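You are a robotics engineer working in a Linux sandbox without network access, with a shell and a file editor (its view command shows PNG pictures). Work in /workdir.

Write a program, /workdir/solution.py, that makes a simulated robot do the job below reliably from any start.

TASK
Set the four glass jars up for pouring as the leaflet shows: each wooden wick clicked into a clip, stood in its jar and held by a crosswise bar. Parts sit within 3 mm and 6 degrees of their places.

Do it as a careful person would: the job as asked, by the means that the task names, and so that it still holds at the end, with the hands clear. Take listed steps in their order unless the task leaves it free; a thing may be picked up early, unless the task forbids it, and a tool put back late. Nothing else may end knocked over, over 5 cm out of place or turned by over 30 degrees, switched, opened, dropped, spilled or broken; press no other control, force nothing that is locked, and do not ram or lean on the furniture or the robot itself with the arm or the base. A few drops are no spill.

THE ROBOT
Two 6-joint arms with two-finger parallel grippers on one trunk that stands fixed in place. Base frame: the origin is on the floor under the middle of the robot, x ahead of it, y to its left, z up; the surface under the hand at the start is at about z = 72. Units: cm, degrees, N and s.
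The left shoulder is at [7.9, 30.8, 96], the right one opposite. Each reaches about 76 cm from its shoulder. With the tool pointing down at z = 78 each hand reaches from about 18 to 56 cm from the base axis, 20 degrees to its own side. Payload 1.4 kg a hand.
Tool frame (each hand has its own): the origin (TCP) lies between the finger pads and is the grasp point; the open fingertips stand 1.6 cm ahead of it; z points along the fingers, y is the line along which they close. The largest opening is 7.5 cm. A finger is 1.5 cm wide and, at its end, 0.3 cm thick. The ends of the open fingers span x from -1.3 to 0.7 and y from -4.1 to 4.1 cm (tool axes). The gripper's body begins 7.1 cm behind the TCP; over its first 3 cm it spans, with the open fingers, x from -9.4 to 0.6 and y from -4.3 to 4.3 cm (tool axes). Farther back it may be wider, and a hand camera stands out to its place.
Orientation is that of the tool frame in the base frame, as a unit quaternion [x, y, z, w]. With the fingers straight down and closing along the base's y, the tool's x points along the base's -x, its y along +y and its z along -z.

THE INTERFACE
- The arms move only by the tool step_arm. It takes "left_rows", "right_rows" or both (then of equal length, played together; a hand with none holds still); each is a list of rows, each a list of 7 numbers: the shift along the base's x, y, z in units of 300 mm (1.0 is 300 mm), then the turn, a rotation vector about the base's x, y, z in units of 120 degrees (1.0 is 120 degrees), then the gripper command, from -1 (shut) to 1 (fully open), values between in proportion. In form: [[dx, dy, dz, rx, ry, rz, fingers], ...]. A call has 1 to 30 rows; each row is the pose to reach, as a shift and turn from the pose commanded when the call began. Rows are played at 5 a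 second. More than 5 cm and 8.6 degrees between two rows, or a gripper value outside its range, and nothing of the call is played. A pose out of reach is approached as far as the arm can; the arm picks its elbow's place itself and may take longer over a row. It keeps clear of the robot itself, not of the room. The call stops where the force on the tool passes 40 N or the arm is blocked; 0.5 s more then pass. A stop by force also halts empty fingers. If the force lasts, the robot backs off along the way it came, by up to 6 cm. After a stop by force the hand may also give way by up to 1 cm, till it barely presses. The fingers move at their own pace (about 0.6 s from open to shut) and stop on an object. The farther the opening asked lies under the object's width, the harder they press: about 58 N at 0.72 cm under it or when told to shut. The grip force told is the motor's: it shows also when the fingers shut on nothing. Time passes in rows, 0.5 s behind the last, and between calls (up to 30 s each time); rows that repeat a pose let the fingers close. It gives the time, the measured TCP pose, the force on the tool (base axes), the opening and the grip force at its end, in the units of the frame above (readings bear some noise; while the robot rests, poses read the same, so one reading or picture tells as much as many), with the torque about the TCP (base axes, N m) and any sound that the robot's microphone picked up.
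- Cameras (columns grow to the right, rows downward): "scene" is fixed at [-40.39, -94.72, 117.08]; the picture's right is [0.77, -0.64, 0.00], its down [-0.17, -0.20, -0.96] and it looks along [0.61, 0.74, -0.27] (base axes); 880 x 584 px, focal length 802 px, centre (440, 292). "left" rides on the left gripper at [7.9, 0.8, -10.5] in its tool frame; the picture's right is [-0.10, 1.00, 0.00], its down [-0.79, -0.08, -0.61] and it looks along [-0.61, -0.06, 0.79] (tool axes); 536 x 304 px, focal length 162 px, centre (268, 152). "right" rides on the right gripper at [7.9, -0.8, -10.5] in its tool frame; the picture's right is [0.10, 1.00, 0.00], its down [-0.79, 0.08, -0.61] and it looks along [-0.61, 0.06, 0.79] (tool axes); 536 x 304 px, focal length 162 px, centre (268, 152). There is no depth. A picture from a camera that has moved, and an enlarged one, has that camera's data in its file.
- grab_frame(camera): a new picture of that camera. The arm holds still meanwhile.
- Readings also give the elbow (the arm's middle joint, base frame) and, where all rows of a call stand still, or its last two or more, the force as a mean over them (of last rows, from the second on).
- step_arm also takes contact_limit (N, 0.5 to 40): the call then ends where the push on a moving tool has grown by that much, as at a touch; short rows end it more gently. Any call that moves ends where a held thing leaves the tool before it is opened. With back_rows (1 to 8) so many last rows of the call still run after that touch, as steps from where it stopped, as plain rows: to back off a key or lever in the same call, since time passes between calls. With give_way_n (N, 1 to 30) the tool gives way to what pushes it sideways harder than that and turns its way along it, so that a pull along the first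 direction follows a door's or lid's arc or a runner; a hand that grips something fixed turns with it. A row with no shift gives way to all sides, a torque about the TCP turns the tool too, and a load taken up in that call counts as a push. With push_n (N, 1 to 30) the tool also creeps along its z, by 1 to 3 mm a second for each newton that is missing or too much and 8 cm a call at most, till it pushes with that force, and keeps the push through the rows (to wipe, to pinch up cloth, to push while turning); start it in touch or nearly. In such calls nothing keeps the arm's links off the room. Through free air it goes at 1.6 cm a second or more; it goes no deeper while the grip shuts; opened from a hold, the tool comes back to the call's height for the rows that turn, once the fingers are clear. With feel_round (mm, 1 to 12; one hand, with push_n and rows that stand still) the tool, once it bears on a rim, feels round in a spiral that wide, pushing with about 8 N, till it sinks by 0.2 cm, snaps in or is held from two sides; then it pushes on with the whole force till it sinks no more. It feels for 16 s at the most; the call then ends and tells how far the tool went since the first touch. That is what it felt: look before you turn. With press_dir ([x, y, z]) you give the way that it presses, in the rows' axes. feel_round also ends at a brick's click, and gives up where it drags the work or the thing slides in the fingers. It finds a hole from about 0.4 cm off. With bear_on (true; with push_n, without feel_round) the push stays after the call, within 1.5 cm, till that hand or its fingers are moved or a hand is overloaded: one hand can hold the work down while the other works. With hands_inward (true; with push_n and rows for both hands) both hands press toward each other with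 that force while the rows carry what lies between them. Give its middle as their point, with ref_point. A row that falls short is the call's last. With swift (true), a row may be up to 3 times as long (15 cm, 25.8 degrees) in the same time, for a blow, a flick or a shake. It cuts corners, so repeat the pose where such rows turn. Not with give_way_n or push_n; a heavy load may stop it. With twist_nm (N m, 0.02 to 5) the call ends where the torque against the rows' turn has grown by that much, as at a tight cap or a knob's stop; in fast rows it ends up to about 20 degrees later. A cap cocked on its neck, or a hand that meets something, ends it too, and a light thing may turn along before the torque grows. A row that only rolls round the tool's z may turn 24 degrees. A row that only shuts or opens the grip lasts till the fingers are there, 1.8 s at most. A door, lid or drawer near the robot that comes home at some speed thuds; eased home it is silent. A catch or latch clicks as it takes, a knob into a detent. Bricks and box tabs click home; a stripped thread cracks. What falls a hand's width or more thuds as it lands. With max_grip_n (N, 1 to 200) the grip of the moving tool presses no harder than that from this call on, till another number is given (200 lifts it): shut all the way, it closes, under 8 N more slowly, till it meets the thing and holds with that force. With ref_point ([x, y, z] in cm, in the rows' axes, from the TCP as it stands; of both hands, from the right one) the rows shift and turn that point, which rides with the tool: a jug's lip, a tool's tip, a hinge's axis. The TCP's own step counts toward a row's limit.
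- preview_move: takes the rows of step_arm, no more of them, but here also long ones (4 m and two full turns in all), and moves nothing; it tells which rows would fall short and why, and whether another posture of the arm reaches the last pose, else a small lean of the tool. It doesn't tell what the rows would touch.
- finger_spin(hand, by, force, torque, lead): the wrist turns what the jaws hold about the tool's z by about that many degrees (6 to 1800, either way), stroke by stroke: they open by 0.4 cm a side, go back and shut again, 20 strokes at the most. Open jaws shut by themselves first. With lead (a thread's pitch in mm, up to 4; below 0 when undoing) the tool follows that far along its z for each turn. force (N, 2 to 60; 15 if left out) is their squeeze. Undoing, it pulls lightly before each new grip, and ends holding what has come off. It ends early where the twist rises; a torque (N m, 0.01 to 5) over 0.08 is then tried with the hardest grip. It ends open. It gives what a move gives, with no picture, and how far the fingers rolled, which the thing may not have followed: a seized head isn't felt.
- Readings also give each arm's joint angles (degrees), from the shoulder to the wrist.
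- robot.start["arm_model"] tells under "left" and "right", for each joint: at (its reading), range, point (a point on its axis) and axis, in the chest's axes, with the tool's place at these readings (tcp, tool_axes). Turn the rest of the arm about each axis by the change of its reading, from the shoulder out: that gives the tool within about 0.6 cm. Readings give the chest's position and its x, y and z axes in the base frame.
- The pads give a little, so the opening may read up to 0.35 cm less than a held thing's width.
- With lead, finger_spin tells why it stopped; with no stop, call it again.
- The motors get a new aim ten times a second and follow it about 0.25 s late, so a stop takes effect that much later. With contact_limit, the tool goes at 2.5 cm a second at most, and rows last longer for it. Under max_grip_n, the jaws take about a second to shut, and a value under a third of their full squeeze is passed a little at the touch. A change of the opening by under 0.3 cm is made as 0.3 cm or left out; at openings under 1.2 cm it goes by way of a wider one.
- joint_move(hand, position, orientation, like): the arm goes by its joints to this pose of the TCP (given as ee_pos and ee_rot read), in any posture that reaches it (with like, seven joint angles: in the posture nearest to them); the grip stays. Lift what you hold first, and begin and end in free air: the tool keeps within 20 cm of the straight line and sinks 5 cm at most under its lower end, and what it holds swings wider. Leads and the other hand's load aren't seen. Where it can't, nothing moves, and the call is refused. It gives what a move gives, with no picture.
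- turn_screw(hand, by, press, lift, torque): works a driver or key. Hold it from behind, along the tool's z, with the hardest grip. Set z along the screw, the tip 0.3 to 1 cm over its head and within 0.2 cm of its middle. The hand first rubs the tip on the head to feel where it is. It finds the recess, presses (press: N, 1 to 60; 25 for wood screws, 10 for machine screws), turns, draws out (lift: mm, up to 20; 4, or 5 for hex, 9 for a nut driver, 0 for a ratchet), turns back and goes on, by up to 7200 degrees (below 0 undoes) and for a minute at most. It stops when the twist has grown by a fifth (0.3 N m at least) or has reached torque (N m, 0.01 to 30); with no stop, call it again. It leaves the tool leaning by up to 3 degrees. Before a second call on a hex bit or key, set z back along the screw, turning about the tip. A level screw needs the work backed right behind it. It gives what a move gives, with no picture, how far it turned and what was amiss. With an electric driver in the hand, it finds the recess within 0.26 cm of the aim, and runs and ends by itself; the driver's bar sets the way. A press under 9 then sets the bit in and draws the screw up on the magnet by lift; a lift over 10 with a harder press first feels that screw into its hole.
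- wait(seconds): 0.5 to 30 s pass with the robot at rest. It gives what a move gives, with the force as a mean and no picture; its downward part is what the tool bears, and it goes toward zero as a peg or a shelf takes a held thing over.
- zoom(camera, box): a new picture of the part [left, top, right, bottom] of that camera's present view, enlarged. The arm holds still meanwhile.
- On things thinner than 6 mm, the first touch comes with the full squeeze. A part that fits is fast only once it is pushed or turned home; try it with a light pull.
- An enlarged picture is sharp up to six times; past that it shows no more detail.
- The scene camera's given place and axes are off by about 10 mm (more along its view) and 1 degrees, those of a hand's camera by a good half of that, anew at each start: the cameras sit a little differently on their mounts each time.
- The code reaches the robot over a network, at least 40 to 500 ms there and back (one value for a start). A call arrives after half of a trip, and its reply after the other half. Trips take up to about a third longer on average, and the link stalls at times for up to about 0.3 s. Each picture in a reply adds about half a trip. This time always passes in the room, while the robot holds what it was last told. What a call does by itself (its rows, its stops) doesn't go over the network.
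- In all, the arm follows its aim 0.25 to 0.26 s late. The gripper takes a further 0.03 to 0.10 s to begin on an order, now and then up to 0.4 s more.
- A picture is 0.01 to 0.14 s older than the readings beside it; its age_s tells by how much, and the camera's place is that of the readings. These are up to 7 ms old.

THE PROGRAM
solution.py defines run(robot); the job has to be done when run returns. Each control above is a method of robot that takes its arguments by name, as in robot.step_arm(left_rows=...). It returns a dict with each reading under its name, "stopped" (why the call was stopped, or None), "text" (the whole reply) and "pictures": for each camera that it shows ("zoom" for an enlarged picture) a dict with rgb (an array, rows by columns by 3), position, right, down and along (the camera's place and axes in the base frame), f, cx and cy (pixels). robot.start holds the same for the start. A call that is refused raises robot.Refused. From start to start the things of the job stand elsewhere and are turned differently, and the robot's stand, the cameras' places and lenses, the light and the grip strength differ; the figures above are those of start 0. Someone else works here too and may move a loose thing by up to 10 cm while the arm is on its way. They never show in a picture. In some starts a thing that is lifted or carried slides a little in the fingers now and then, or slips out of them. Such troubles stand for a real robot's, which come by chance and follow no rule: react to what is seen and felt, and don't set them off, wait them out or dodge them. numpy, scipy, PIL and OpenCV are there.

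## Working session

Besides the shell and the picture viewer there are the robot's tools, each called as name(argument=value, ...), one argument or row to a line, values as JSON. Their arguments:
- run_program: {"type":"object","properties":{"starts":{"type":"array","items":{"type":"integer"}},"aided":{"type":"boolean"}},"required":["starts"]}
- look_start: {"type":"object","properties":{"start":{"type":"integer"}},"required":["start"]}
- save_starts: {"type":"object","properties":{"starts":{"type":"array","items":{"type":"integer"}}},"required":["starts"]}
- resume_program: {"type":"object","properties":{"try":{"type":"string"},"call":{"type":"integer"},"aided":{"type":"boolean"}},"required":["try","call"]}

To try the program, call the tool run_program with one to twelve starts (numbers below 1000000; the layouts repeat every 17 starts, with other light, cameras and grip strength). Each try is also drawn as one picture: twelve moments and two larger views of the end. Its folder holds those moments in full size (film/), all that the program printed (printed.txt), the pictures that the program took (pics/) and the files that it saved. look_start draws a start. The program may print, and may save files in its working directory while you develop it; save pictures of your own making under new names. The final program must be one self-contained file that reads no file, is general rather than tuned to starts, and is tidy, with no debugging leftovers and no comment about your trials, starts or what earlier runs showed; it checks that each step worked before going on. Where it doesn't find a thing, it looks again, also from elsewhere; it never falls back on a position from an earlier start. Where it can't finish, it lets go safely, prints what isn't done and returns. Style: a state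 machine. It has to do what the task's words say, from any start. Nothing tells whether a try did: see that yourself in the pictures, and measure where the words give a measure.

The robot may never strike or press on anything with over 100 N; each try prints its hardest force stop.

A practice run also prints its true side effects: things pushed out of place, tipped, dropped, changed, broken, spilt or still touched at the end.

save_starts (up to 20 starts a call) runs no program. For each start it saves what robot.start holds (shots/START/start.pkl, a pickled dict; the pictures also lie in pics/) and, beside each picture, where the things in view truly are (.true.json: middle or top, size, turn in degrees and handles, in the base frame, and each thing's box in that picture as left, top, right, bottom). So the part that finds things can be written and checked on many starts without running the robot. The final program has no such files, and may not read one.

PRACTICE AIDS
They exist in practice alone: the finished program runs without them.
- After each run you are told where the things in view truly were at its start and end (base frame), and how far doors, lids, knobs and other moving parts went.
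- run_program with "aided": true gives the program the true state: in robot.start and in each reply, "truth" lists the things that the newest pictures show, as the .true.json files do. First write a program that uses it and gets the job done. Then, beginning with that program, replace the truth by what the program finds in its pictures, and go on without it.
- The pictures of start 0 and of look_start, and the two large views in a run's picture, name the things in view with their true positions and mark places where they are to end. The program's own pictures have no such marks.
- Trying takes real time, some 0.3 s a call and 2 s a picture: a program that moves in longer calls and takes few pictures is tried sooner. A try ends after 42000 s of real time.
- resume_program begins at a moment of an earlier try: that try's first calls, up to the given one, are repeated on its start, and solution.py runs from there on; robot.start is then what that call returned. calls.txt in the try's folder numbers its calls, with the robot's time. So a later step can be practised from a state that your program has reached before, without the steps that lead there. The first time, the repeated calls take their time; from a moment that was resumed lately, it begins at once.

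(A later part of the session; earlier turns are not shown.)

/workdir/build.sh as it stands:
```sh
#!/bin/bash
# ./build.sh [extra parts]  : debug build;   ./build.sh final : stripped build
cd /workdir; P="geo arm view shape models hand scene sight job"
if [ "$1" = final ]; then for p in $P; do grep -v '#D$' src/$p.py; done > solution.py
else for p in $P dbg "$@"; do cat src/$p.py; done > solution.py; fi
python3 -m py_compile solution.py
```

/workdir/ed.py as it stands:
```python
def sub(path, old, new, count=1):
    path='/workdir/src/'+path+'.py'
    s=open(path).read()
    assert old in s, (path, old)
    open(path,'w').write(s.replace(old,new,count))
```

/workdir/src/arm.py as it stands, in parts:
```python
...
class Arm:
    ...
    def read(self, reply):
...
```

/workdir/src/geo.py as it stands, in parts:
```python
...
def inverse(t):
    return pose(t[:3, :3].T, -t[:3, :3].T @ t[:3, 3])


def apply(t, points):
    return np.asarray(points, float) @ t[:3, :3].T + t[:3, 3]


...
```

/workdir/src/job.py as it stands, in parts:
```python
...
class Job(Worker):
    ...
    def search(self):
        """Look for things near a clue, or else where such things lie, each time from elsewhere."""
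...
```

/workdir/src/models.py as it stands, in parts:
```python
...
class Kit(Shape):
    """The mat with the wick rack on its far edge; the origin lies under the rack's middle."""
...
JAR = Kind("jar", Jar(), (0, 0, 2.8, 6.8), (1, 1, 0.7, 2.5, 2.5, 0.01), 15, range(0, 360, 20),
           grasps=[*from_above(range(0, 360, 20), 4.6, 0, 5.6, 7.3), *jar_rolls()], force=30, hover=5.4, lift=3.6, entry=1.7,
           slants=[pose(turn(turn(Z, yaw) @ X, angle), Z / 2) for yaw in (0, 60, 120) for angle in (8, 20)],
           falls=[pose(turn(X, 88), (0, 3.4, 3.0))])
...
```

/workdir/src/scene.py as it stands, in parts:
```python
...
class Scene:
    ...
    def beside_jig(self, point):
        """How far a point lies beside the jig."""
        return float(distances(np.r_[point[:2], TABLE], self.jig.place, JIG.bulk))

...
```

```bash
cd /workdir && python3 - <<'EOF'
from ed import sub
sub('job','''        on_tray = kind is JAR and scene.beside_jig(thing.middle) > 3
''','''        on_tray = kind is JAR and scene.toward_tray(thing.middle) > 0 and scene.beside_jig(thing.middle) > 3
''')
sub('scene','''    def bases(self, point):''','''    def toward_tray(self, points):
        """How far points lie inside the tray's end of the table."""
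        return apply(inverse(self.kit.place), points)[..., 1] - 48

    def bases(self, point):''')
sub('scene','''                low, high = apply(local, outline).min(0), apply(local, outline).max(0)
                inset = scene.inset(apply(scene.kit.place @ local, outline))
''','''                points = apply(scene.kit.place @ local, outline)
                inset, front = scene.inset(points), apply(local, outline)[:, 0].min()
''')
sub('scene','''low[0] > Kit.NEAR - 1.5 and high[1] < 48''','''front > Kit.NEAR - 1.5 and scene.toward_tray(points).max() < 0''')
EOF
cp -r src old/src_ctx10a; ./build.sh && echo built
```

```text
built
```

run_program(
  starts=[51,52,53,55,56,57],
)

```text
start 51: the program ran to its end; ended at 909 s after 756 calls; force stops 0; side effects: none; picture: runs/033_start51/film.png
truly, at the start (base frame, cm): pouring jig middle [44.3, 13.1, 73.4], turned -95.0 degrees; glass jar middle [36.9, 48.6, 75.8], turned -90.0 degrees; wick clip middle [43.0, -11.4, 73.4], turned 0.0 degrees; centring bar middle [27.7, -6.7, 72.8], turned 89.0 degrees; glass jar middle [36.9, 39.4, 75.8], turned -90.0 degrees; wick clip middle [43.0, -16.8, 73.4], turned 0.0 degrees; centring bar middle [34.7, -16.8, 73.6], turned 0.0 degrees; glass jar middle [46.1, 39.4, 75.8], turned -90.0 degrees; wick clip middle [43.0, -22.2, 73.4], turned 0.0 degrees; centring bar middle [34.7, -22.2, 73.6], turned 0.0 degrees; glass jar middle [46.1, 48.6, 75.8], turned -90.0 degrees; wick clip middle [43.0, -27.6, 73.4], turned 0.0 degrees; centring bar middle [35.4, -29.8, 73.6], turned 36.0 degrees; wooden wick middle [49.0, -11.3, 77.5], turned 0.0 degrees; wooden wick middle [49.0, -16.9, 77.5], turned 0.0 degrees; wooden wick middle [49.0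, -22.1, 77.5], turned 0.0 degrees
truly, at the end (base frame, cm): pouring jig middle [44.3, 13.1, 73.4], turned -95.0 degrees; glass jar middle [45.3, 25.3, 76.4], turned -175.0 degrees; wick clip middle [45.3, 25.3, 74.1], turned -5.0 degrees; centring bar middle [45.2, 25.3, 79.9], turned 175.0 degrees; glass jar middle [44.7, 17.1, 76.4], turned 144.0 degrees; wick clip middle [44.6, 17.2, 74.2], turned -5.0 degrees; centring bar middle [44.8, 17.3, 79.9], turned -5.0 degrees; glass jar middle [43.2, 0.9, 76.4], turned -135.0 degrees; wick clip middle [43.9, 9.0, 74.1], turned -5.0 degrees; centring bar middle [43.8, 9.0, 79.9], turned -5.0 degrees; glass jar middle [43.9, 9.0, 76.4], turned -95.0 degrees; wick clip middle [43.3, 0.8, 74.1], turned -5.0 degrees; centring bar middle [43.2, 0.8, 79.9], turned -4.0 degrees; wooden wick middle [45.3, 25.3, 78.4], turned -5.0 degrees; wooden wick middle [44.6, 17.2, 78.4], turned -5.0 degrees; wooden wick middle [43.9, 9.0, 78.4], turned -5.0 degrees
all four jars are set up

start 52: the program ran to its end; ended at 1048 s after 799 calls; force stops 0; side effects: none; picture: runs/033_start52/film.png
truly, at the start (base frame, cm): pouring jig middle [48.8, 9.6, 73.4], turned -88.0 degrees; glass jar middle [46.9, 43.6, 75.8], turned -90.0 degrees; wick clip middle [52.6, -15.4, 73.4], turned -56.0 degrees; centring bar middle [40.7, -14.3, 73.2], turned 105.0 degrees; glass jar middle [46.9, 34.4, 75.8], turned -90.0 degrees; wick clip middle [48.6, -22.3, 73.4], turned -8.0 degrees; centring bar middle [39.6, -21.8, 73.2], turned -13.0 degrees; glass jar middle [54.6, 35.1, 75.8], turned -157.0 degrees; wick clip middle [53.9, -26.1, 73.4], turned -73.0 degrees; centring bar middle [44.7, -27.2,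 73.6], turned 0.0 degrees; glass jar middle [56.1, 43.6, 75.8], turned -90.0 degrees; wick clip middle [58.7, -37.3, 72.6], turned -147.0 degrees; centring bar middle [42.3, -37.4, 73.1], turned 177.0 degrees; wooden wick middle [59.0, -16.3, 77.5], turned 0.0 degrees; wooden wick middle [59.0, -21.9, 77.5], turned 0.0 degrees; wooden wick middle [59.0, -27.1, 77.5], turned 0.0 degrees
truly, at the end (base frame, cm): pouring jig middle [48.8, 9.6, 73.4], turned -88.0 degrees; glass jar middle [48.7, 13.7, 76.4], turned -128.0 degrees; wick clip middle [48.6, 13.7, 74.2], turned 2.0 degrees; centring bar middle [48.3, 22.0, 79.9], turned -178.0 degrees; glass jar middle [49.2, -2.6, 76.4], turned -87.0 degrees; wick clip middle [48.5, 21.9, 74.1], turned 2.0 degrees; centring bar middle [48.9, 5.4, 79.9], turned 2.0 degrees; glass jar middle [49.0, 5.5, 76.4], turned 146.0 degrees; wick clip middle [48.8, 5.4, 74.1], turned 3.0 degrees; centring bar middle [48.7, 13.5, 79.9], turned -178.0 degrees; glass jar middle [48.4, 21.9, 76.4], turned -108.0 degrees; centring bar middle [49.2, -2.6, 79.9], turned -178.0 degrees; wooden wick middle [48.5, 21.9, 78.4], turned 2.0 degrees; wooden wick middle [48.6, 13.6, 78.4], turned 2.0 degrees; wooden wick middle [48.8, 5.4, 78.4], turned 3.0 degrees; wooden wick middle [49.2, -2.7, 78.4], turned 2.0 degrees
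the bar does not sit right
all four jars are set up

start 53: the program ran to its end; ended at 1016 s after 860 calls; force stops 0; side effects: none; picture: runs/033_start53/film.png
truly, at the start (base frame, cm): pouring jig middle [44.2, 8.1, 73.4], turned 99.0 degrees; glass jar middle [41.9, 43.6, 75.8], turned -90.0 degrees; wick clip middle [47.1, -15.6, 73.4], turned -1.0 degrees; centring bar middle [38.8, -15.4, 73.6], turned -1.0 degrees; glass jar middle [41.9, 34.4, 75.8], turned -90.0 degrees; wick clip middle [47.0, -21.0, 73.4], turned -1.0 degrees; centring bar middle [38.7, -20.8, 73.6], turned -1.0 degrees; glass jar middle [49.4, 35.4, 75.8], turned 14.0 degrees; wick clip middle [46.9, -26.4, 73.4], turned -1.0 degrees; centring bar middle [38.6, -26.2, 73.6], turned -1.0 degrees; glass jar middle [51.1, 43.6, 75.8], turned -90.0 degrees; wick clip middle [51.8, -39.3, 72.6], turned 40.0 degrees; centring bar middle [38.5, -31.6, 73.6], turned -1.0 degrees; wooden wick middle [53.1, -15.6, 77.5], turned -1.0 degrees; wooden wick middle [53.0, -21.2, 77.5], turned -1.0 degrees; wooden wick middle [52.9, -26.4, 77.5], turned -1.0 degrees
truly, at the end (base frame, cm): pouring jig middle [44.2, 8.1, 73.4], turned 99.0 degrees; glass jar middle [43.6, 12.1, 76.4], turned -120.0 degrees; wick clip middle [42.1, 20.2, 74.1], turned 9.0 degrees; centring bar middle [44.8, 4.0, 79.9], turned 9.0 degrees; glass jar middle [44.8, 4.1, 76.4], turned -100.0 degrees; wick clip middle [43.4, 12.1, 74.1], turned 9.0 degrees; centring bar middle [42.1, 20.2, 79.9], turned -172.0 degrees; glass jar middle [46.1, -4.1, 76.4], turned -17.0 degrees; wick clip middle [44.6, 3.9, 74.1], turned 9.0 degrees; centring bar middle [43.5, 12.2, 79.9], turned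 -171.0 degrees; glass jar middle [42.2, 20.3, 76.4], turned 159.0 degrees; wick clip middle [46.1, -4.0, 74.1], turned 9.0 degrees; centring bar middle [46.0, -4.1, 79.9], turned 10.0 degrees; wooden wick middle [42.1, 20.2, 78.4], turned 9.0 degrees; wooden wick middle [43.4, 12.1, 78.4], turned 9.0 degrees; wooden wick middle [44.6, 3.9, 78.4], turned 10.0 degrees
a bar is not where it was
the bar does not go down to its place
the bar does not go down to its place
all four jars are set up

start 55: the program ran to its end; ended at 824 s after 702 calls; force stops 0; side effects: none; picture: runs/033_start55/film.png
truly, at the start (base frame, cm): pouring jig middle [45.7, 9.0, 73.4], turned -96.0 degrees; glass jar middle [43.1, 42.9, 75.8], turned 100.0 degrees; wick clip middle [48.8, -14.5, 73.4], turned 108.0 degrees; centring bar middle [34.4, -13.7, 73.2], turned -16.0 degrees; glass jar middle [41.9, 34.4, 75.8], turned -90.0 degrees; wick clip middle [46.7, -20.9, 73.4], turned -3.0 degrees; centring bar middle [38.5, -20.4, 73.6], turned -3.0 degrees; glass jar middle [51.1, 34.4, 75.8], turned -90.0 degrees; wick clip middle [46.4, -26.3, 73.4], turned -3.0 degrees; centring bar middle [38.1, -25.8, 73.6], turned -3.0 degrees; glass jar middle [51.1, 43.6, 75.8], turned -90.0 degrees; wick clip middle [46.9, -32.7, 73.4], turned 31.0 degrees; centring bar middle [40.4, -34.7, 73.2], turned 138.0 degrees; wooden wick middle [53.1, -15.7, 77.5], turned -3.0 degrees; wooden wick middle [52.7, -21.3, 77.5], turned -3.0 degrees; wooden wick middle [52.4, -26.5, 77.5], turned -3.0 degrees
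truly, at the end (base frame, cm): pouring jig middle [45.7, 9.0, 73.4], turned -96.0 degrees; glass jar middle [46.2, 13.0, 76.4], turned 114.0 degrees; wick clip middle [45.4, 5.0, 74.2], turned -6.0 degrees; centring bar middle [47.0, 21.4, 79.9], turned -6.0 degrees; glass jar middle [45.2, 5.0, 76.4], turned -115.0 degrees; wick clip middle [47.1, 21.3, 74.1], turned -6.0 degrees; centring bar middle [46.2, 13.1, 79.9], turned 174.0 degrees; glass jar middle [44.4, -3.1, 76.4], turned -136.0 degrees; wick clip middle [46.2, 13.2, 74.1], turned -6.0 degrees; centring bar middle [44.3, -3.3, 79.9], turned -6.0 degrees; glass jar middle [47.0, 21.3, 76.4], turned -136.0 degrees; wick clip middle [44.4, -3.1, 74.2], turned -6.0 degrees; centring bar middle [45.2, 4.9, 79.9], turned 173.0 degrees; wooden wick middle [47.1, 21.3, 78.4], turned -6.0 degrees; wooden wick middle [46.2, 13.2, 78.4], turned -7.0 degrees; wooden wick middle [45.3, 5.0, 78.4], turned -6.0 degrees
all four jars are set up

start 56: the program ran to its end; ended at 1085 s after 869 calls; force stops 0; side effects: none; picture: runs/033_start56/film.png
truly, at the start (base frame, cm): pouring jig middle [48.7, 27.9, 73.4], turned -90.0 degrees; glass jar middle [41.9, 63.6, 75.8], turned -90.0 degrees; wick clip middle [46.2, 5.0, 73.4], turned 153.0 degrees; centring bar middle [39.7, 3.6, 73.6], turned 0.0 degrees; glass jar middle [43.0, 55.1, 75.8], turned 52.0 degrees; wick clip middle [50.3, -0.8, 73.4], turned 110.0 degrees; centring bar middle [39.7, -1.8, 73.6], turned 0.0 degrees; glass jar middle [51.1, 54.4, 75.8], turned -90.0 degrees; wick clip middle [47.4, -8.6, 73.4], turned 136.0 degrees; centring bar middle [39.7, -7.2, 73.6], turned 0.0 degrees; glass jar middle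 [51.1, 63.6, 75.8], turned -90.0 degrees; wick clip middle [50.7, -17.9, 72.6], turned -78.0 degrees; centring bar middle [35.3, -15.1, 73.2], turned 179.0 degrees; wooden wick middle [54.0, 3.7, 77.5], turned 0.0 degrees; wooden wick middle [54.0, -1.9, 77.5], turned 0.0 degrees; wooden wick middle [54.0, -7.1, 77.5], turned 0.0 degrees
truly, at the end (base frame, cm): pouring jig middle [48.7, 27.9, 73.4], turned -90.0 degrees; glass jar middle [48.6, 32.0, 76.4], turned -90.0 degrees; wick clip middle [48.6, 40.2, 74.1], turned -180.0 degrees; centring bar middle [48.5, 40.1, 79.9], turned 0.0 degrees; glass jar middle [48.7, 23.8, 76.4], turned -4.0 degrees; wick clip middle [48.7, 32.0, 74.1], turned -180.0 degrees; centring bar middle [48.6, 32.0, 79.9], turned 0.0 degrees; glass jar middle [48.8, 15.6, 76.4], turned -109.0 degrees; wick clip middle [48.8, 23.8, 74.1], turned 180.0 degrees; centring bar middle [48.7, 23.8, 79.9], turned 0.0 degrees; glass jar middle [48.6, 40.2, 76.4], turned -129.0 degrees; wick clip middle [48.8, 15.6, 74.2], turned -180.0 degrees; centring bar middle [48.8, 15.5, 79.9], turned -180.0 degrees; wooden wick middle [48.6, 40.2, 78.4], turned 0.0 degrees; wooden wick middle [48.7, 32.0, 78.4], turned 0.0 degrees; wooden wick middle [48.8, 23.8, 78.4], turned 0.0 degrees
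the bar does not sit right
all four jars are set up

start 57: the program ran to its end; ended at 934 s after 792 calls; force stops 0; side effects: none; picture: runs/033_start57/film.png
truly, at the start (base frame, cm): pouring jig middle [43.5, 24.9, 73.4], turned -61.0 degrees; glass jar middle [41.9, 58.6, 75.8], turned -90.0 degrees; wick clip middle [46.4, 0.6, 73.4], turned 160.0 degrees; centring bar middle [39.7, -1.4, 73.6], turned 0.0 degrees; glass jar middle [41.9, 49.4, 75.8], turned -90.0 degrees; wick clip middle [46.4, -8.4, 73.4], turned -135.0 degrees; centring bar middle [39.7, -6.8, 73.6], turned 0.0 degrees; glass jar middle [51.1, 49.4, 75.8], turned -90.0 degrees; wick clip middle [48.0, -12.2, 73.4], turned 0.0 degrees; centring bar middle [39.7, -12.2, 73.6], turned 0.0 degrees; glass jar middle [51.1, 58.6, 75.8], turned -90.0 degrees; wick clip middle [44.1, -24.3, 72.6], turned 71.0 degrees; centring bar middle [36.4, -19.6, 73.2], turned -22.0 degrees; wooden wick middle [54.0, -1.3, 77.5], turned 0.0 degrees; wooden wick middle [54.0, -6.9, 77.5], turned 0.0 degrees; wooden wick middle [54.0, -12.1, 77.5], turned 0.0 degrees
truly, at the end (base frame, cm): pouring jig middle [43.5, 24.9, 73.4], turned -61.0 degrees; glass jar middle [41.5, 28.5, 76.4], turned 179.0 degrees; wick clip middle [37.6, 35.7, 74.1], turned -151.0 degrees; centring bar middle [37.5, 35.6, 79.9], turned 29.0 degrees; glass jar middle [45.5, 21.4, 76.4], turned -121.0 degrees; wick clip middle [41.4, 28.6, 74.1], turned 29.0 degrees; centring bar middle [41.4, 28.5, 79.9], turned 29.0 degrees; glass jar middle [49.4, 14.2, 76.4], turned -101.0 degrees; wick clip middle [45.4, 21.3, 74.1], turned -151.0 degrees; centring bar middle [45.5, 21.3, 79.9], turned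 29.0 degrees; glass jar middle [37.5, 35.6, 76.4], turned 178.0 degrees; wick clip middle [49.4, 14.2, 74.1], turned -151.0 degrees; centring bar middle [49.4, 14.1, 79.9], turned 29.0 degrees; wooden wick middle [37.6, 35.7, 78.4], turned 29.0 degrees; wooden wick middle [41.4, 28.6, 78.4], turned -151.0 degrees; wooden wick middle [45.4, 21.3, 78.4], turned -151.0 degrees
the bar does not sit right
all four jars are set up
```

```bash
cd /workdir && cat > res.py <<'EOF'
import sys,re,glob,numpy as np
np.set_printoptions(precision=2,suppress=True,linewidth=200)
for run in sys.argv[1:]:
  for d in sorted(glob.glob(f'runs/{run}*')):
    last={}; 
    for l in open(d+'/dbg.txt'):
        m=re.search(r'RESULT (jar|clipped wick|bar) (\d) \[(.*?)\] (\S+) (\S+) (\w+)',l)
        if m: last.setdefault((m[1][0],int(m[2])),[]).append((np.array([float(x) for x in m[3].split()]),float(m[5]),m[6]))
    print(d[5:])
    for k in 'jcb':
        print('  ',k,' | '.join(' '.join('%.2f%s'%(np.hypot(*v[0][:2]),'' if v[2]=='True' else '!') for v in last.get((k,p),[])) for p in range(4)))
EOF
python3 res.py 033; grep -n "TROUBLE" runs/033_*/dbg.txt | cut -c1-120
```

```text
033_start51
   j 0.01 | 0.04 | 0.07 | 0.17
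   c 0.04 0.03 0.18 0.08 | 0.07 0.13 0.20 0.05 | 0.05 0.03 0.01 0.02 | 0.13 0.13 0.14 0.13
   b 0.09 0.15 | 0.19 0.12 | 0.13 0.14 | 0.03 0.03
033_start52
   j 0.05 | 0.08 | 0.05 0.09 | 0.09
   c 0.05 0.07 0.04 0.04 | 0.05 0.04 0.21 0.13 | 0.08 0.11 0.04 0.20 0.20 0.21 | 0.15 0.16 0.08 0.09
   b 0.14 0.16 | 0.18 0.23 | 0.28! 0.30! 0.12 0.12 | 0.09 0.08
033_start53
   j 0.11 | 0.04 | 0.09 | 0.11
   c 0.07 0.10 0.11 0.13 | 0.09 0.10 0.10! 0.14 0.14! 0.17 | 0.09 0.08 0.14 0.14! 0.23 0.23! 0.23 | 0.07 0.09 0.30! 0.19 0.19! 0.07 0.07! 0.07
   b 0.08 0.09 | 0.04 0.04 | 0.06 0.08 | 0.10 0.12
033_start55
   j 0.03 | 0.06 | 0.04 | 0.03
   c 0.06 0.06 0.02 0.02 | 0.07 0.07 0.07 0.07 | 0.11 0.11 0.11 0.10 | 0.06 0.06 0.07 0.07
   b 0.11 0.13 | 0.06 0.03 | 0.13 0.13 | 0.13 0.13
033_start56
   j 0.05 | 0.08 | 0.03 | 0.12 0.12! 0.05
   c 0.09 0.08 0.08! 0.05 0.01 | 0.02 0.04 0.06 0.02 | 0.10 0.09 0.08 0.09 | 0.08 0.07 0.30! 0.29! 0.06 0.05 0.04 0.04
   b 0.03 0.12 | 0.09 0.13 | 0.02 0.01 | 0.14 0.05 0.05
033_start57
   j 0.08 | 0.06 | 0.09 | 0.03 0.00
   c 0.05 0.13 0.03 0.02 | 0.04 0.04 0.14 0.16 | 0.04 0.03 0.15 0.13 | 0.09 0.10 0.25! 0.26! 0.06 0.05 0.07 0.09
   b 0.12 0.12 | 0.09 0.11 | 0.10 0.07 | 0.09 0.04 0.04
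runs/033_start52/dbg.txt:1020:[329 c680] TROUBLE the bar does not sit right
runs/033_start53/dbg.txt:1041:[333 c677] TROUBLE a bar is not where it was
runs/033_start53/dbg.txt:1113:[356 c721] TROUBLE the bar does not go down to its place
runs/033_start53/dbg.txt:1221:[388 c788] TROUBLE the bar does not go down to its place
runs/033_start56/dbg.txt:1085:[352 c705] TROUBLE the bar does not sit right
runs/033_start57/dbg.txt:1058:[348 c683] TROUBLE the bar does not sit right
```

```bash
cd /workdir && cat > an_bar.py <<'EOF'
import sys,re,glob,numpy as np
np.set_printoptions(precision=2,suppress=True,linewidth=250,floatmode='fixed',sign=' ')
def vec(s): return np.array([float(x) for x in s.split()])
for run in sys.argv[1:]:
  for d in sorted(glob.glob(f'runs/{run}*')):
    L=open(d+'/dbg.txt').read().split('== install')[1:]
    for seg in L:
        seg=re.split(r'== (?:choose|recover)',seg)[0]
        if 'load bar' not in seg: continue
        R=re.findall(r'RESULT (clipped wick|bar) (\d) \[(.*?)\] (\S+) (\S+)',seg)
        st=[vec(x) for x in re.findall(r'steer \S+ \[(.*?)\]',seg)]
        ms=re.findall(r'miss \[.*?\] \[.*?\] \[(.*?)\]',seg)
        en=re.search(r'entered \[(.*?)\]',seg); se=re.search(r'seated \[(.*?)\]',seg)
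        if not en or not se: continue
        side=re.search(r'travel (\w+)',seg[seg.index('load bar')-600:])[1]
        c=[vec(r[2])[:2] for r in R if r[0][0]=='c']; b=[vec(r[2]) for r in R if r[0]=='bar']
        print(d[-2:],R[0][1],'before',c[0],'after',c[1] if len(c)>1 else None,'|d| %.2f'%np.linalg.norm(c[1]-c[0]) if len(c)>1 else '','maxsteer %.2f'%max(np.linalg.norm(s) for s in st),'ent',vec(en[1])[[0,1,2,5]],'seat',vec(se[1])[[0,1,2,5]],'bar',b[0] if b else None)
EOF
python3 an_bar.py 033 030
```

```text
51 0 before [ 0.01  0.03] after [-0.17  0.05] |d| 0.18 maxsteer 0.28 ent [-0.19 -0.05  0.04 -0.25] seat [-0.19  0.02  0.11 -0.19] bar [-0.09 -0.03 -0.00]
51 1 before [-0.13  0.03] after [-0.18  0.09] |d| 0.08 maxsteer 0.28 ent [-0.07  0.02  0.35 -0.18] seat [ 0.09  0.15  0.06  0.07] bar [ 0.18  0.07 -0.00]
51 2 before [-0.01 -0.03] after [-0.01 -0.01] |d| 0.02 maxsteer 0.13 ent [-0.04  0.09  0.21  0.19] seat [-0.19  0.02  0.06 -0.55] bar [-0.13 -0.00 -0.00]
51 3 before [ 0.12 -0.04] after [ 0.13 -0.04] |d| 0.01 maxsteer 0.73 ent [ 0.04 -0.11  0.48 -0.29] seat [-0.06 -0.05  0.07  0.66] bar [-0.01 -0.03  0.00]
52 0 before [-0.04  0.06] after [ 0.02  0.04] |d| 0.06 maxsteer 0.18 ent [-0.18  0.03  0.19 -0.05] seat [-0.21  0.06  0.33 -0.10] bar [-0.12  0.07 -0.00]
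52 1 before [ 0.04 -0.02] after [-0.18  0.10] |d| 0.25 maxsteer 0.22 ent [-0.12 -0.06  0.31 -0.08] seat [-0.05 -0.26 -0.00 -0.52] bar [-0.01 -0.18 -0.00]
52 2 before [ 0.08  0.07] after [ 0.03  0.02] |d| 0.07 maxsteer 0.30 ent [-0.08 -0.06  0.25  0.08] seat [ 0.02  0.26  0.17  0.04] bar [ 0.03  0.28 -0.00]
52 2 before [-0.02  0.20] after [-0.13 -0.15] |d| 0.37 maxsteer 0.38 ent [-0.04 -0.00  0.24  0.03] seat [-0.14 -0.13  0.07 -0.19] bar [-0.02 -0.12 -0.00]
52 3 before [ 0.09  0.13] after [-0.06 -0.06] |d| 0.24 maxsteer 0.12 ent [-0.10 -0.12  0.22  0.15] seat [-0.07  0.08  0.06 -0.02] bar [-0.02  0.09  0.00]
53 0 before [-0.10  0.03] after [-0.11  0.03] |d| 0.01 maxsteer 0.25 ent [-0.20  0.02  0.32  0.04] seat [-0.02 -0.05 -0.00 -0.34] bar [-0.06 -0.05 -0.00]
53 1 before [ 0.10 -0.02] after [ 0.10 -0.02] |d| 0.00 maxsteer 0.32 ent [-0.05  0.05  0.29  0.17] seat [-0.08  0.05  0.00 -0.53] bar [ 0.04  0.02 -0.06]
53 2 before [ 0.06  0.05] after None  maxsteer 0.26 ent [-0.07 -0.08  0.32 -0.11] seat [-0.22 -0.08  0.64  0.12] bar None
53 2 before [-0.11 -0.08] after [-0.11 -0.08] |d| 0.00 maxsteer 0.23 ent [-0.09 -0.06  0.31 -0.01] seat [-0.18  0.01  0.11 -0.14] bar [-0.05  0.03 -0.00]
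53 3 before [ 0.07  0.05] after None  maxsteer 0.28 ent [-0.14 -0.04  0.15  0.04] seat [-0.17 -0.05  0.42  0.04] bar None
53 3 before [-0.24 -0.18] after [-0.16 -0.11] |d| 0.11 maxsteer 0.45 ent [-0.23  0.03 -0.02  0.19] seat [-0.18 -0.01  0.21  0.09] bar [-0.10 -0.02 -0.00]
55 0 before [ 0.06 -0.02] after [ 0.02  0.01] |d| 0.05 maxsteer 0.23 ent [-0.12  0.10  0.16  0.29] seat [-0.14  0.09  0.25  0.36] bar [-0.08  0.07 -0.00]
55 1 before [ 0.06 -0.04] after [-0.05  0.05] |d| 0.14 maxsteer 0.35 ent [-0.11  0.12  0.27  0.05] seat [ 0.09 -0.05 -0.00  0.04] bar [ 0.06 -0.01 -0.00]
55 2 before [ 0.09 -0.06] after [ 0.10 -0.04] |d| 0.02 maxsteer 0.27 ent [-0.14 -0.09 -0.03 -0.20] seat [-0.15 -0.10  0.10 -0.19] bar [-0.12 -0.06 -0.00]
55 3 before [ 0.06  0.02] after [ 0.07  0.00] |d| 0.02 maxsteer 0.15 ent [-0.08 -0.14  0.17 -0.10] seat [-0.09 -0.15  0.25 -0.10] bar [-0.07 -0.11 -0.00]
56 0 before [ 0.06  0.06] after [ 0.06  0.06] |d| 0.00 maxsteer 0.26 ent [-0.11 -0.04  0.10 -0.03] seat [-0.27 -0.01  0.32 -0.36] bar [-0.02 -0.02  0.00]
56 1 before [ 0.03  0.03] after [ 0.05  0.03] |d| 0.02 maxsteer 0.22 ent [-0.25  0.05 -0.01  0.06] seat [-0.28 -0.00  0.09 -0.11] bar [-0.09 -0.03 -0.00]
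56 2 before [ 0.07  0.05] after [ 0.06  0.06] |d| 0.01 maxsteer 0.09 ent [-0.05  0.11  0.24  0.09] seat [-0.12  0.04  0.07 -0.22] bar [ 0.02 -0.01 -0.00]
56 3 before [-0.01 -0.07] after [-0.30 -0.04] |d| 0.29 maxsteer 0.30 ent [-0.16 -0.07  0.01 -0.05] seat [-0.28  0.02  0.22 -0.06] bar [-0.14 -0.02 -0.00]
56 3 before [ 0.05  0.02] after [-0.00  0.04] |d| 0.05 maxsteer 0.26 ent [-0.06  0.06  0.26  0.07] seat [-0.09 -0.01  0.07 -0.09] bar [ 0.02 -0.05 -0.00]
57 0 before [-0.13  0.03] after [-0.02  0.02] |d| 0.11 maxsteer 0.19 ent [-0.18 -0.12  0.19 -0.03] seat [-0.15 -0.08  0.27  0.04] bar [-0.11 -0.05 -0.00]
57 1 before [ 0.04  0.01] after [-0.11  0.09] |d| 0.17 maxsteer 0.21 ent [-0.17  0.09  0.21  0.11] seat [-0.17 -0.04  0.06 -0.16] bar [-0.09 -0.00 -0.00]
57 2 before [ 0.02 -0.02] after [-0.12 -0.09] |d| 0.16 maxsteer 0.08 ent [-0.06  0.07  0.22 -0.01] seat [ 0.01 -0.03  0.02 -0.13] bar [ 0.09 -0.05 -0.00]
57 3 before [-0.09 -0.04] after [-0.25 -0.00] |d| 0.16 maxsteer 0.16 ent [-0.13  0.01  0.25 -0.07] seat [-0.08 -0.07 -0.00 -0.09] bar [-0.04 -0.08 -0.00]
57 3 before [-0.05  0.00] after [-0.07  0.01] |d| 0.02 maxsteer 0.10 ent [-0.13  0.05  0.24  0.07] seat [-0.12 -0.02  0.05 -0.33] bar [-0.03 -0.03 -0.00]
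46 0 before [ 0.06 -0.02] after [-0.05 -0.02] |d| 0.11 maxsteer 0.23 ent [-0.09 -0.18  0.18 -0.32] seat [-0.04  0.05 -0.01 -0.22] bar [ 0.00  0.06 -0.00]
46 1 before [ 0.05 -0.02] after [-0.01 -0.02] |d| 0.06 maxsteer 0.20 ent [-0.15  0.01  0.25  0.06] seat [ 0.05  0.00 -0.01 -0.18] bar [ 0.07  0.00 -0.00]
46 2 before [ 0.02 -0.07] after [ 0.02 -0.07] |d| 0.00 maxsteer 0.25 ent [-0.16  0.05  0.28  0.21] seat [-0.00 -0.01  0.05  0.25] bar [ 0.03 -0.03  0.00]
46 3 before [-0.00 -0.02] after [-0.05  0.01] |d| 0.06 maxsteer 0.14 ent [-0.18  0.13  0.23  0.26] seat [ 0.04  0.09  0.04  0.16] bar [ 0.05  0.08  0.00]
47 1 before [ 0.12  0.02] after [ 0.06  0.05] |d| 0.07 maxsteer 0.20 ent [-0.07  0.11 -0.08  0.01] seat [-0.01  0.03 -0.02 -0.57] bar [ 0.05  0.03 -0.00]
47 2 before [-0.05  0.06] after None  maxsteer 1.25 ent [-0.18  0.00  0.47  0.25] seat [ 0.13  0.19  0.49  0.32] bar None
47 2 before [-0.07  0.10] after [-0.08  0.10] |d| 0.01 maxsteer 1.30 ent [-0.11 -0.01  0.28  0.16] seat [ 0.01  0.02 -0.01  0.01] bar [-0.03 -0.09 -0.00]
47 3 before [ 0.02  0.06] after [ 0.01  0.06] |d| 0.01 maxsteer 0.16 ent [-0.12 -0.05  0.33 -0.11] seat [-0.07  0.02 -0.01  0.16] bar [-0.08  0.05 -0.00]
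48 0 before [ 0.04  0.01] after [ 0.04  0.01] |d| 0.00 maxsteer 0.25 ent [-0.12  0.00  0.26 -0.05] seat [ 0.02 -0.10  0.05 -0.17] bar [ 0.07 -0.14 -0.00]
48 1 before [ 0.01  0.03] after [-0.00  0.03] |d| 0.01 maxsteer 0.25 ent [-0.18  0.07  0.12  0.03] seat [-0.10  0.06 -0.03 -0.13] bar [-0.06  0.03 -0.00]
48 2 before [ 0.12 -0.03] after [-0.09 -0.09] |d| 0.22 maxsteer 0.29 ent [-0.13 -0.19 -0.06  0.03] seat [-0.00 -0.01 -0.00  0.05] bar [ 0.04 -0.01 -0.00]
48 3 before [ 0.08  0.01] after [-0.09 -0.01] |d| 0.17 maxsteer 0.29 ent [-0.19 -0.03  0.11  0.07] seat [ 0.01  0.04  0.04 -0.40] bar [ 0.10  0.03 -0.00]
49 0 before [ 0.08 -0.05] after [-0.00 -0.07] |d| 0.08 maxsteer 0.15 ent [-0.09 -0.13  0.29 -0.24] seat [ 0.04  0.05 -0.05 -0.22] bar [ 0.15  0.05  0.00]
49 1 before [ 0.10 -0.00] after [ 0.09  0.01] |d| 0.01 maxsteer 0.18 ent [-0.11 -0.04  0.20  0.03] seat [ 0.01 -0.04  0.01 -0.06] bar [ 0.03 -0.03 -0.00]
49 2 before [ 0.04  0.03] after [-0.01  0.03] |d| 0.05 maxsteer 0.12 ent [-0.17  0.10  0.10  0.10] seat [-0.07  0.01  0.05 -0.24] bar [-0.01 -0.00  0.00]
49 3 before [ 0.02 -0.03] after [-0.12  0.04] |d| 0.16 maxsteer 0.15 ent [-0.12  0.07  0.15  0.05] seat [-0.06  0.01  0.09 -0.18] bar [ 0.04 -0.01  0.00]
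50 0 before [ 0.07 -0.01] after [ 0.08 -0.01] |d| 0.01 maxsteer 0.32 ent [-0.12  0.00  0.34  0.10] seat [ 0.07 -0.01  0.03 -0.04] bar [ 0.13 -0.01 -0.00]
50 1 before [-0.05  0.06] after [-0.05  0.08] |d| 0.02 maxsteer 0.20 ent [-0.04  0.17  0.24  0.18] seat [ 0.04  0.07 -0.03  0.01] bar [ 0.10  0.09 -0.00]
50 2 before [ 0.05  0.07] after [ 0.02  0.06] |d| 0.03 maxsteer 0.18 ent [-0.05  0.04  0.07  0.15] seat [ 0.06 -0.09 -0.06 -0.10] bar [ 0.07 -0.11 -0.00]
50 3 before [-0.02 -0.06] after [-0.02 -0.04] |d| 0.02 maxsteer 0.17 ent [ 0.00 -0.09  0.30  0.36] seat [ 0.03  0.12  0.02  0.23] bar [ 0.05  0.12  0.00]
54 1 before [ 0.01  0.01] after [-0.01 -0.01] |d| 0.03 maxsteer 0.23 ent [-0.21 -0.02  0.20 -0.67] seat [-0.06 -0.01  0.01 -0.48] bar [ 0.00 -0.02 -0.00]
54 2 before [-0.07 -0.01] after [-0.05 -0.01] |d| 0.02 maxsteer 0.13 ent [-0.17  0.06  0.19  0.04] seat [ 0.01 -0.07  0.04 -0.09] bar [ 0.05 -0.08 -0.00]
54 3 before [ 0.15  0.09] after [ 0.07  0.03] |d| 0.10 maxsteer 0.24 ent [-0.14 -0.13  0.36  0.17] seat [ 0.00 -0.11  0.05 -0.24] bar [ 0.04 -0.05 -0.00]
```

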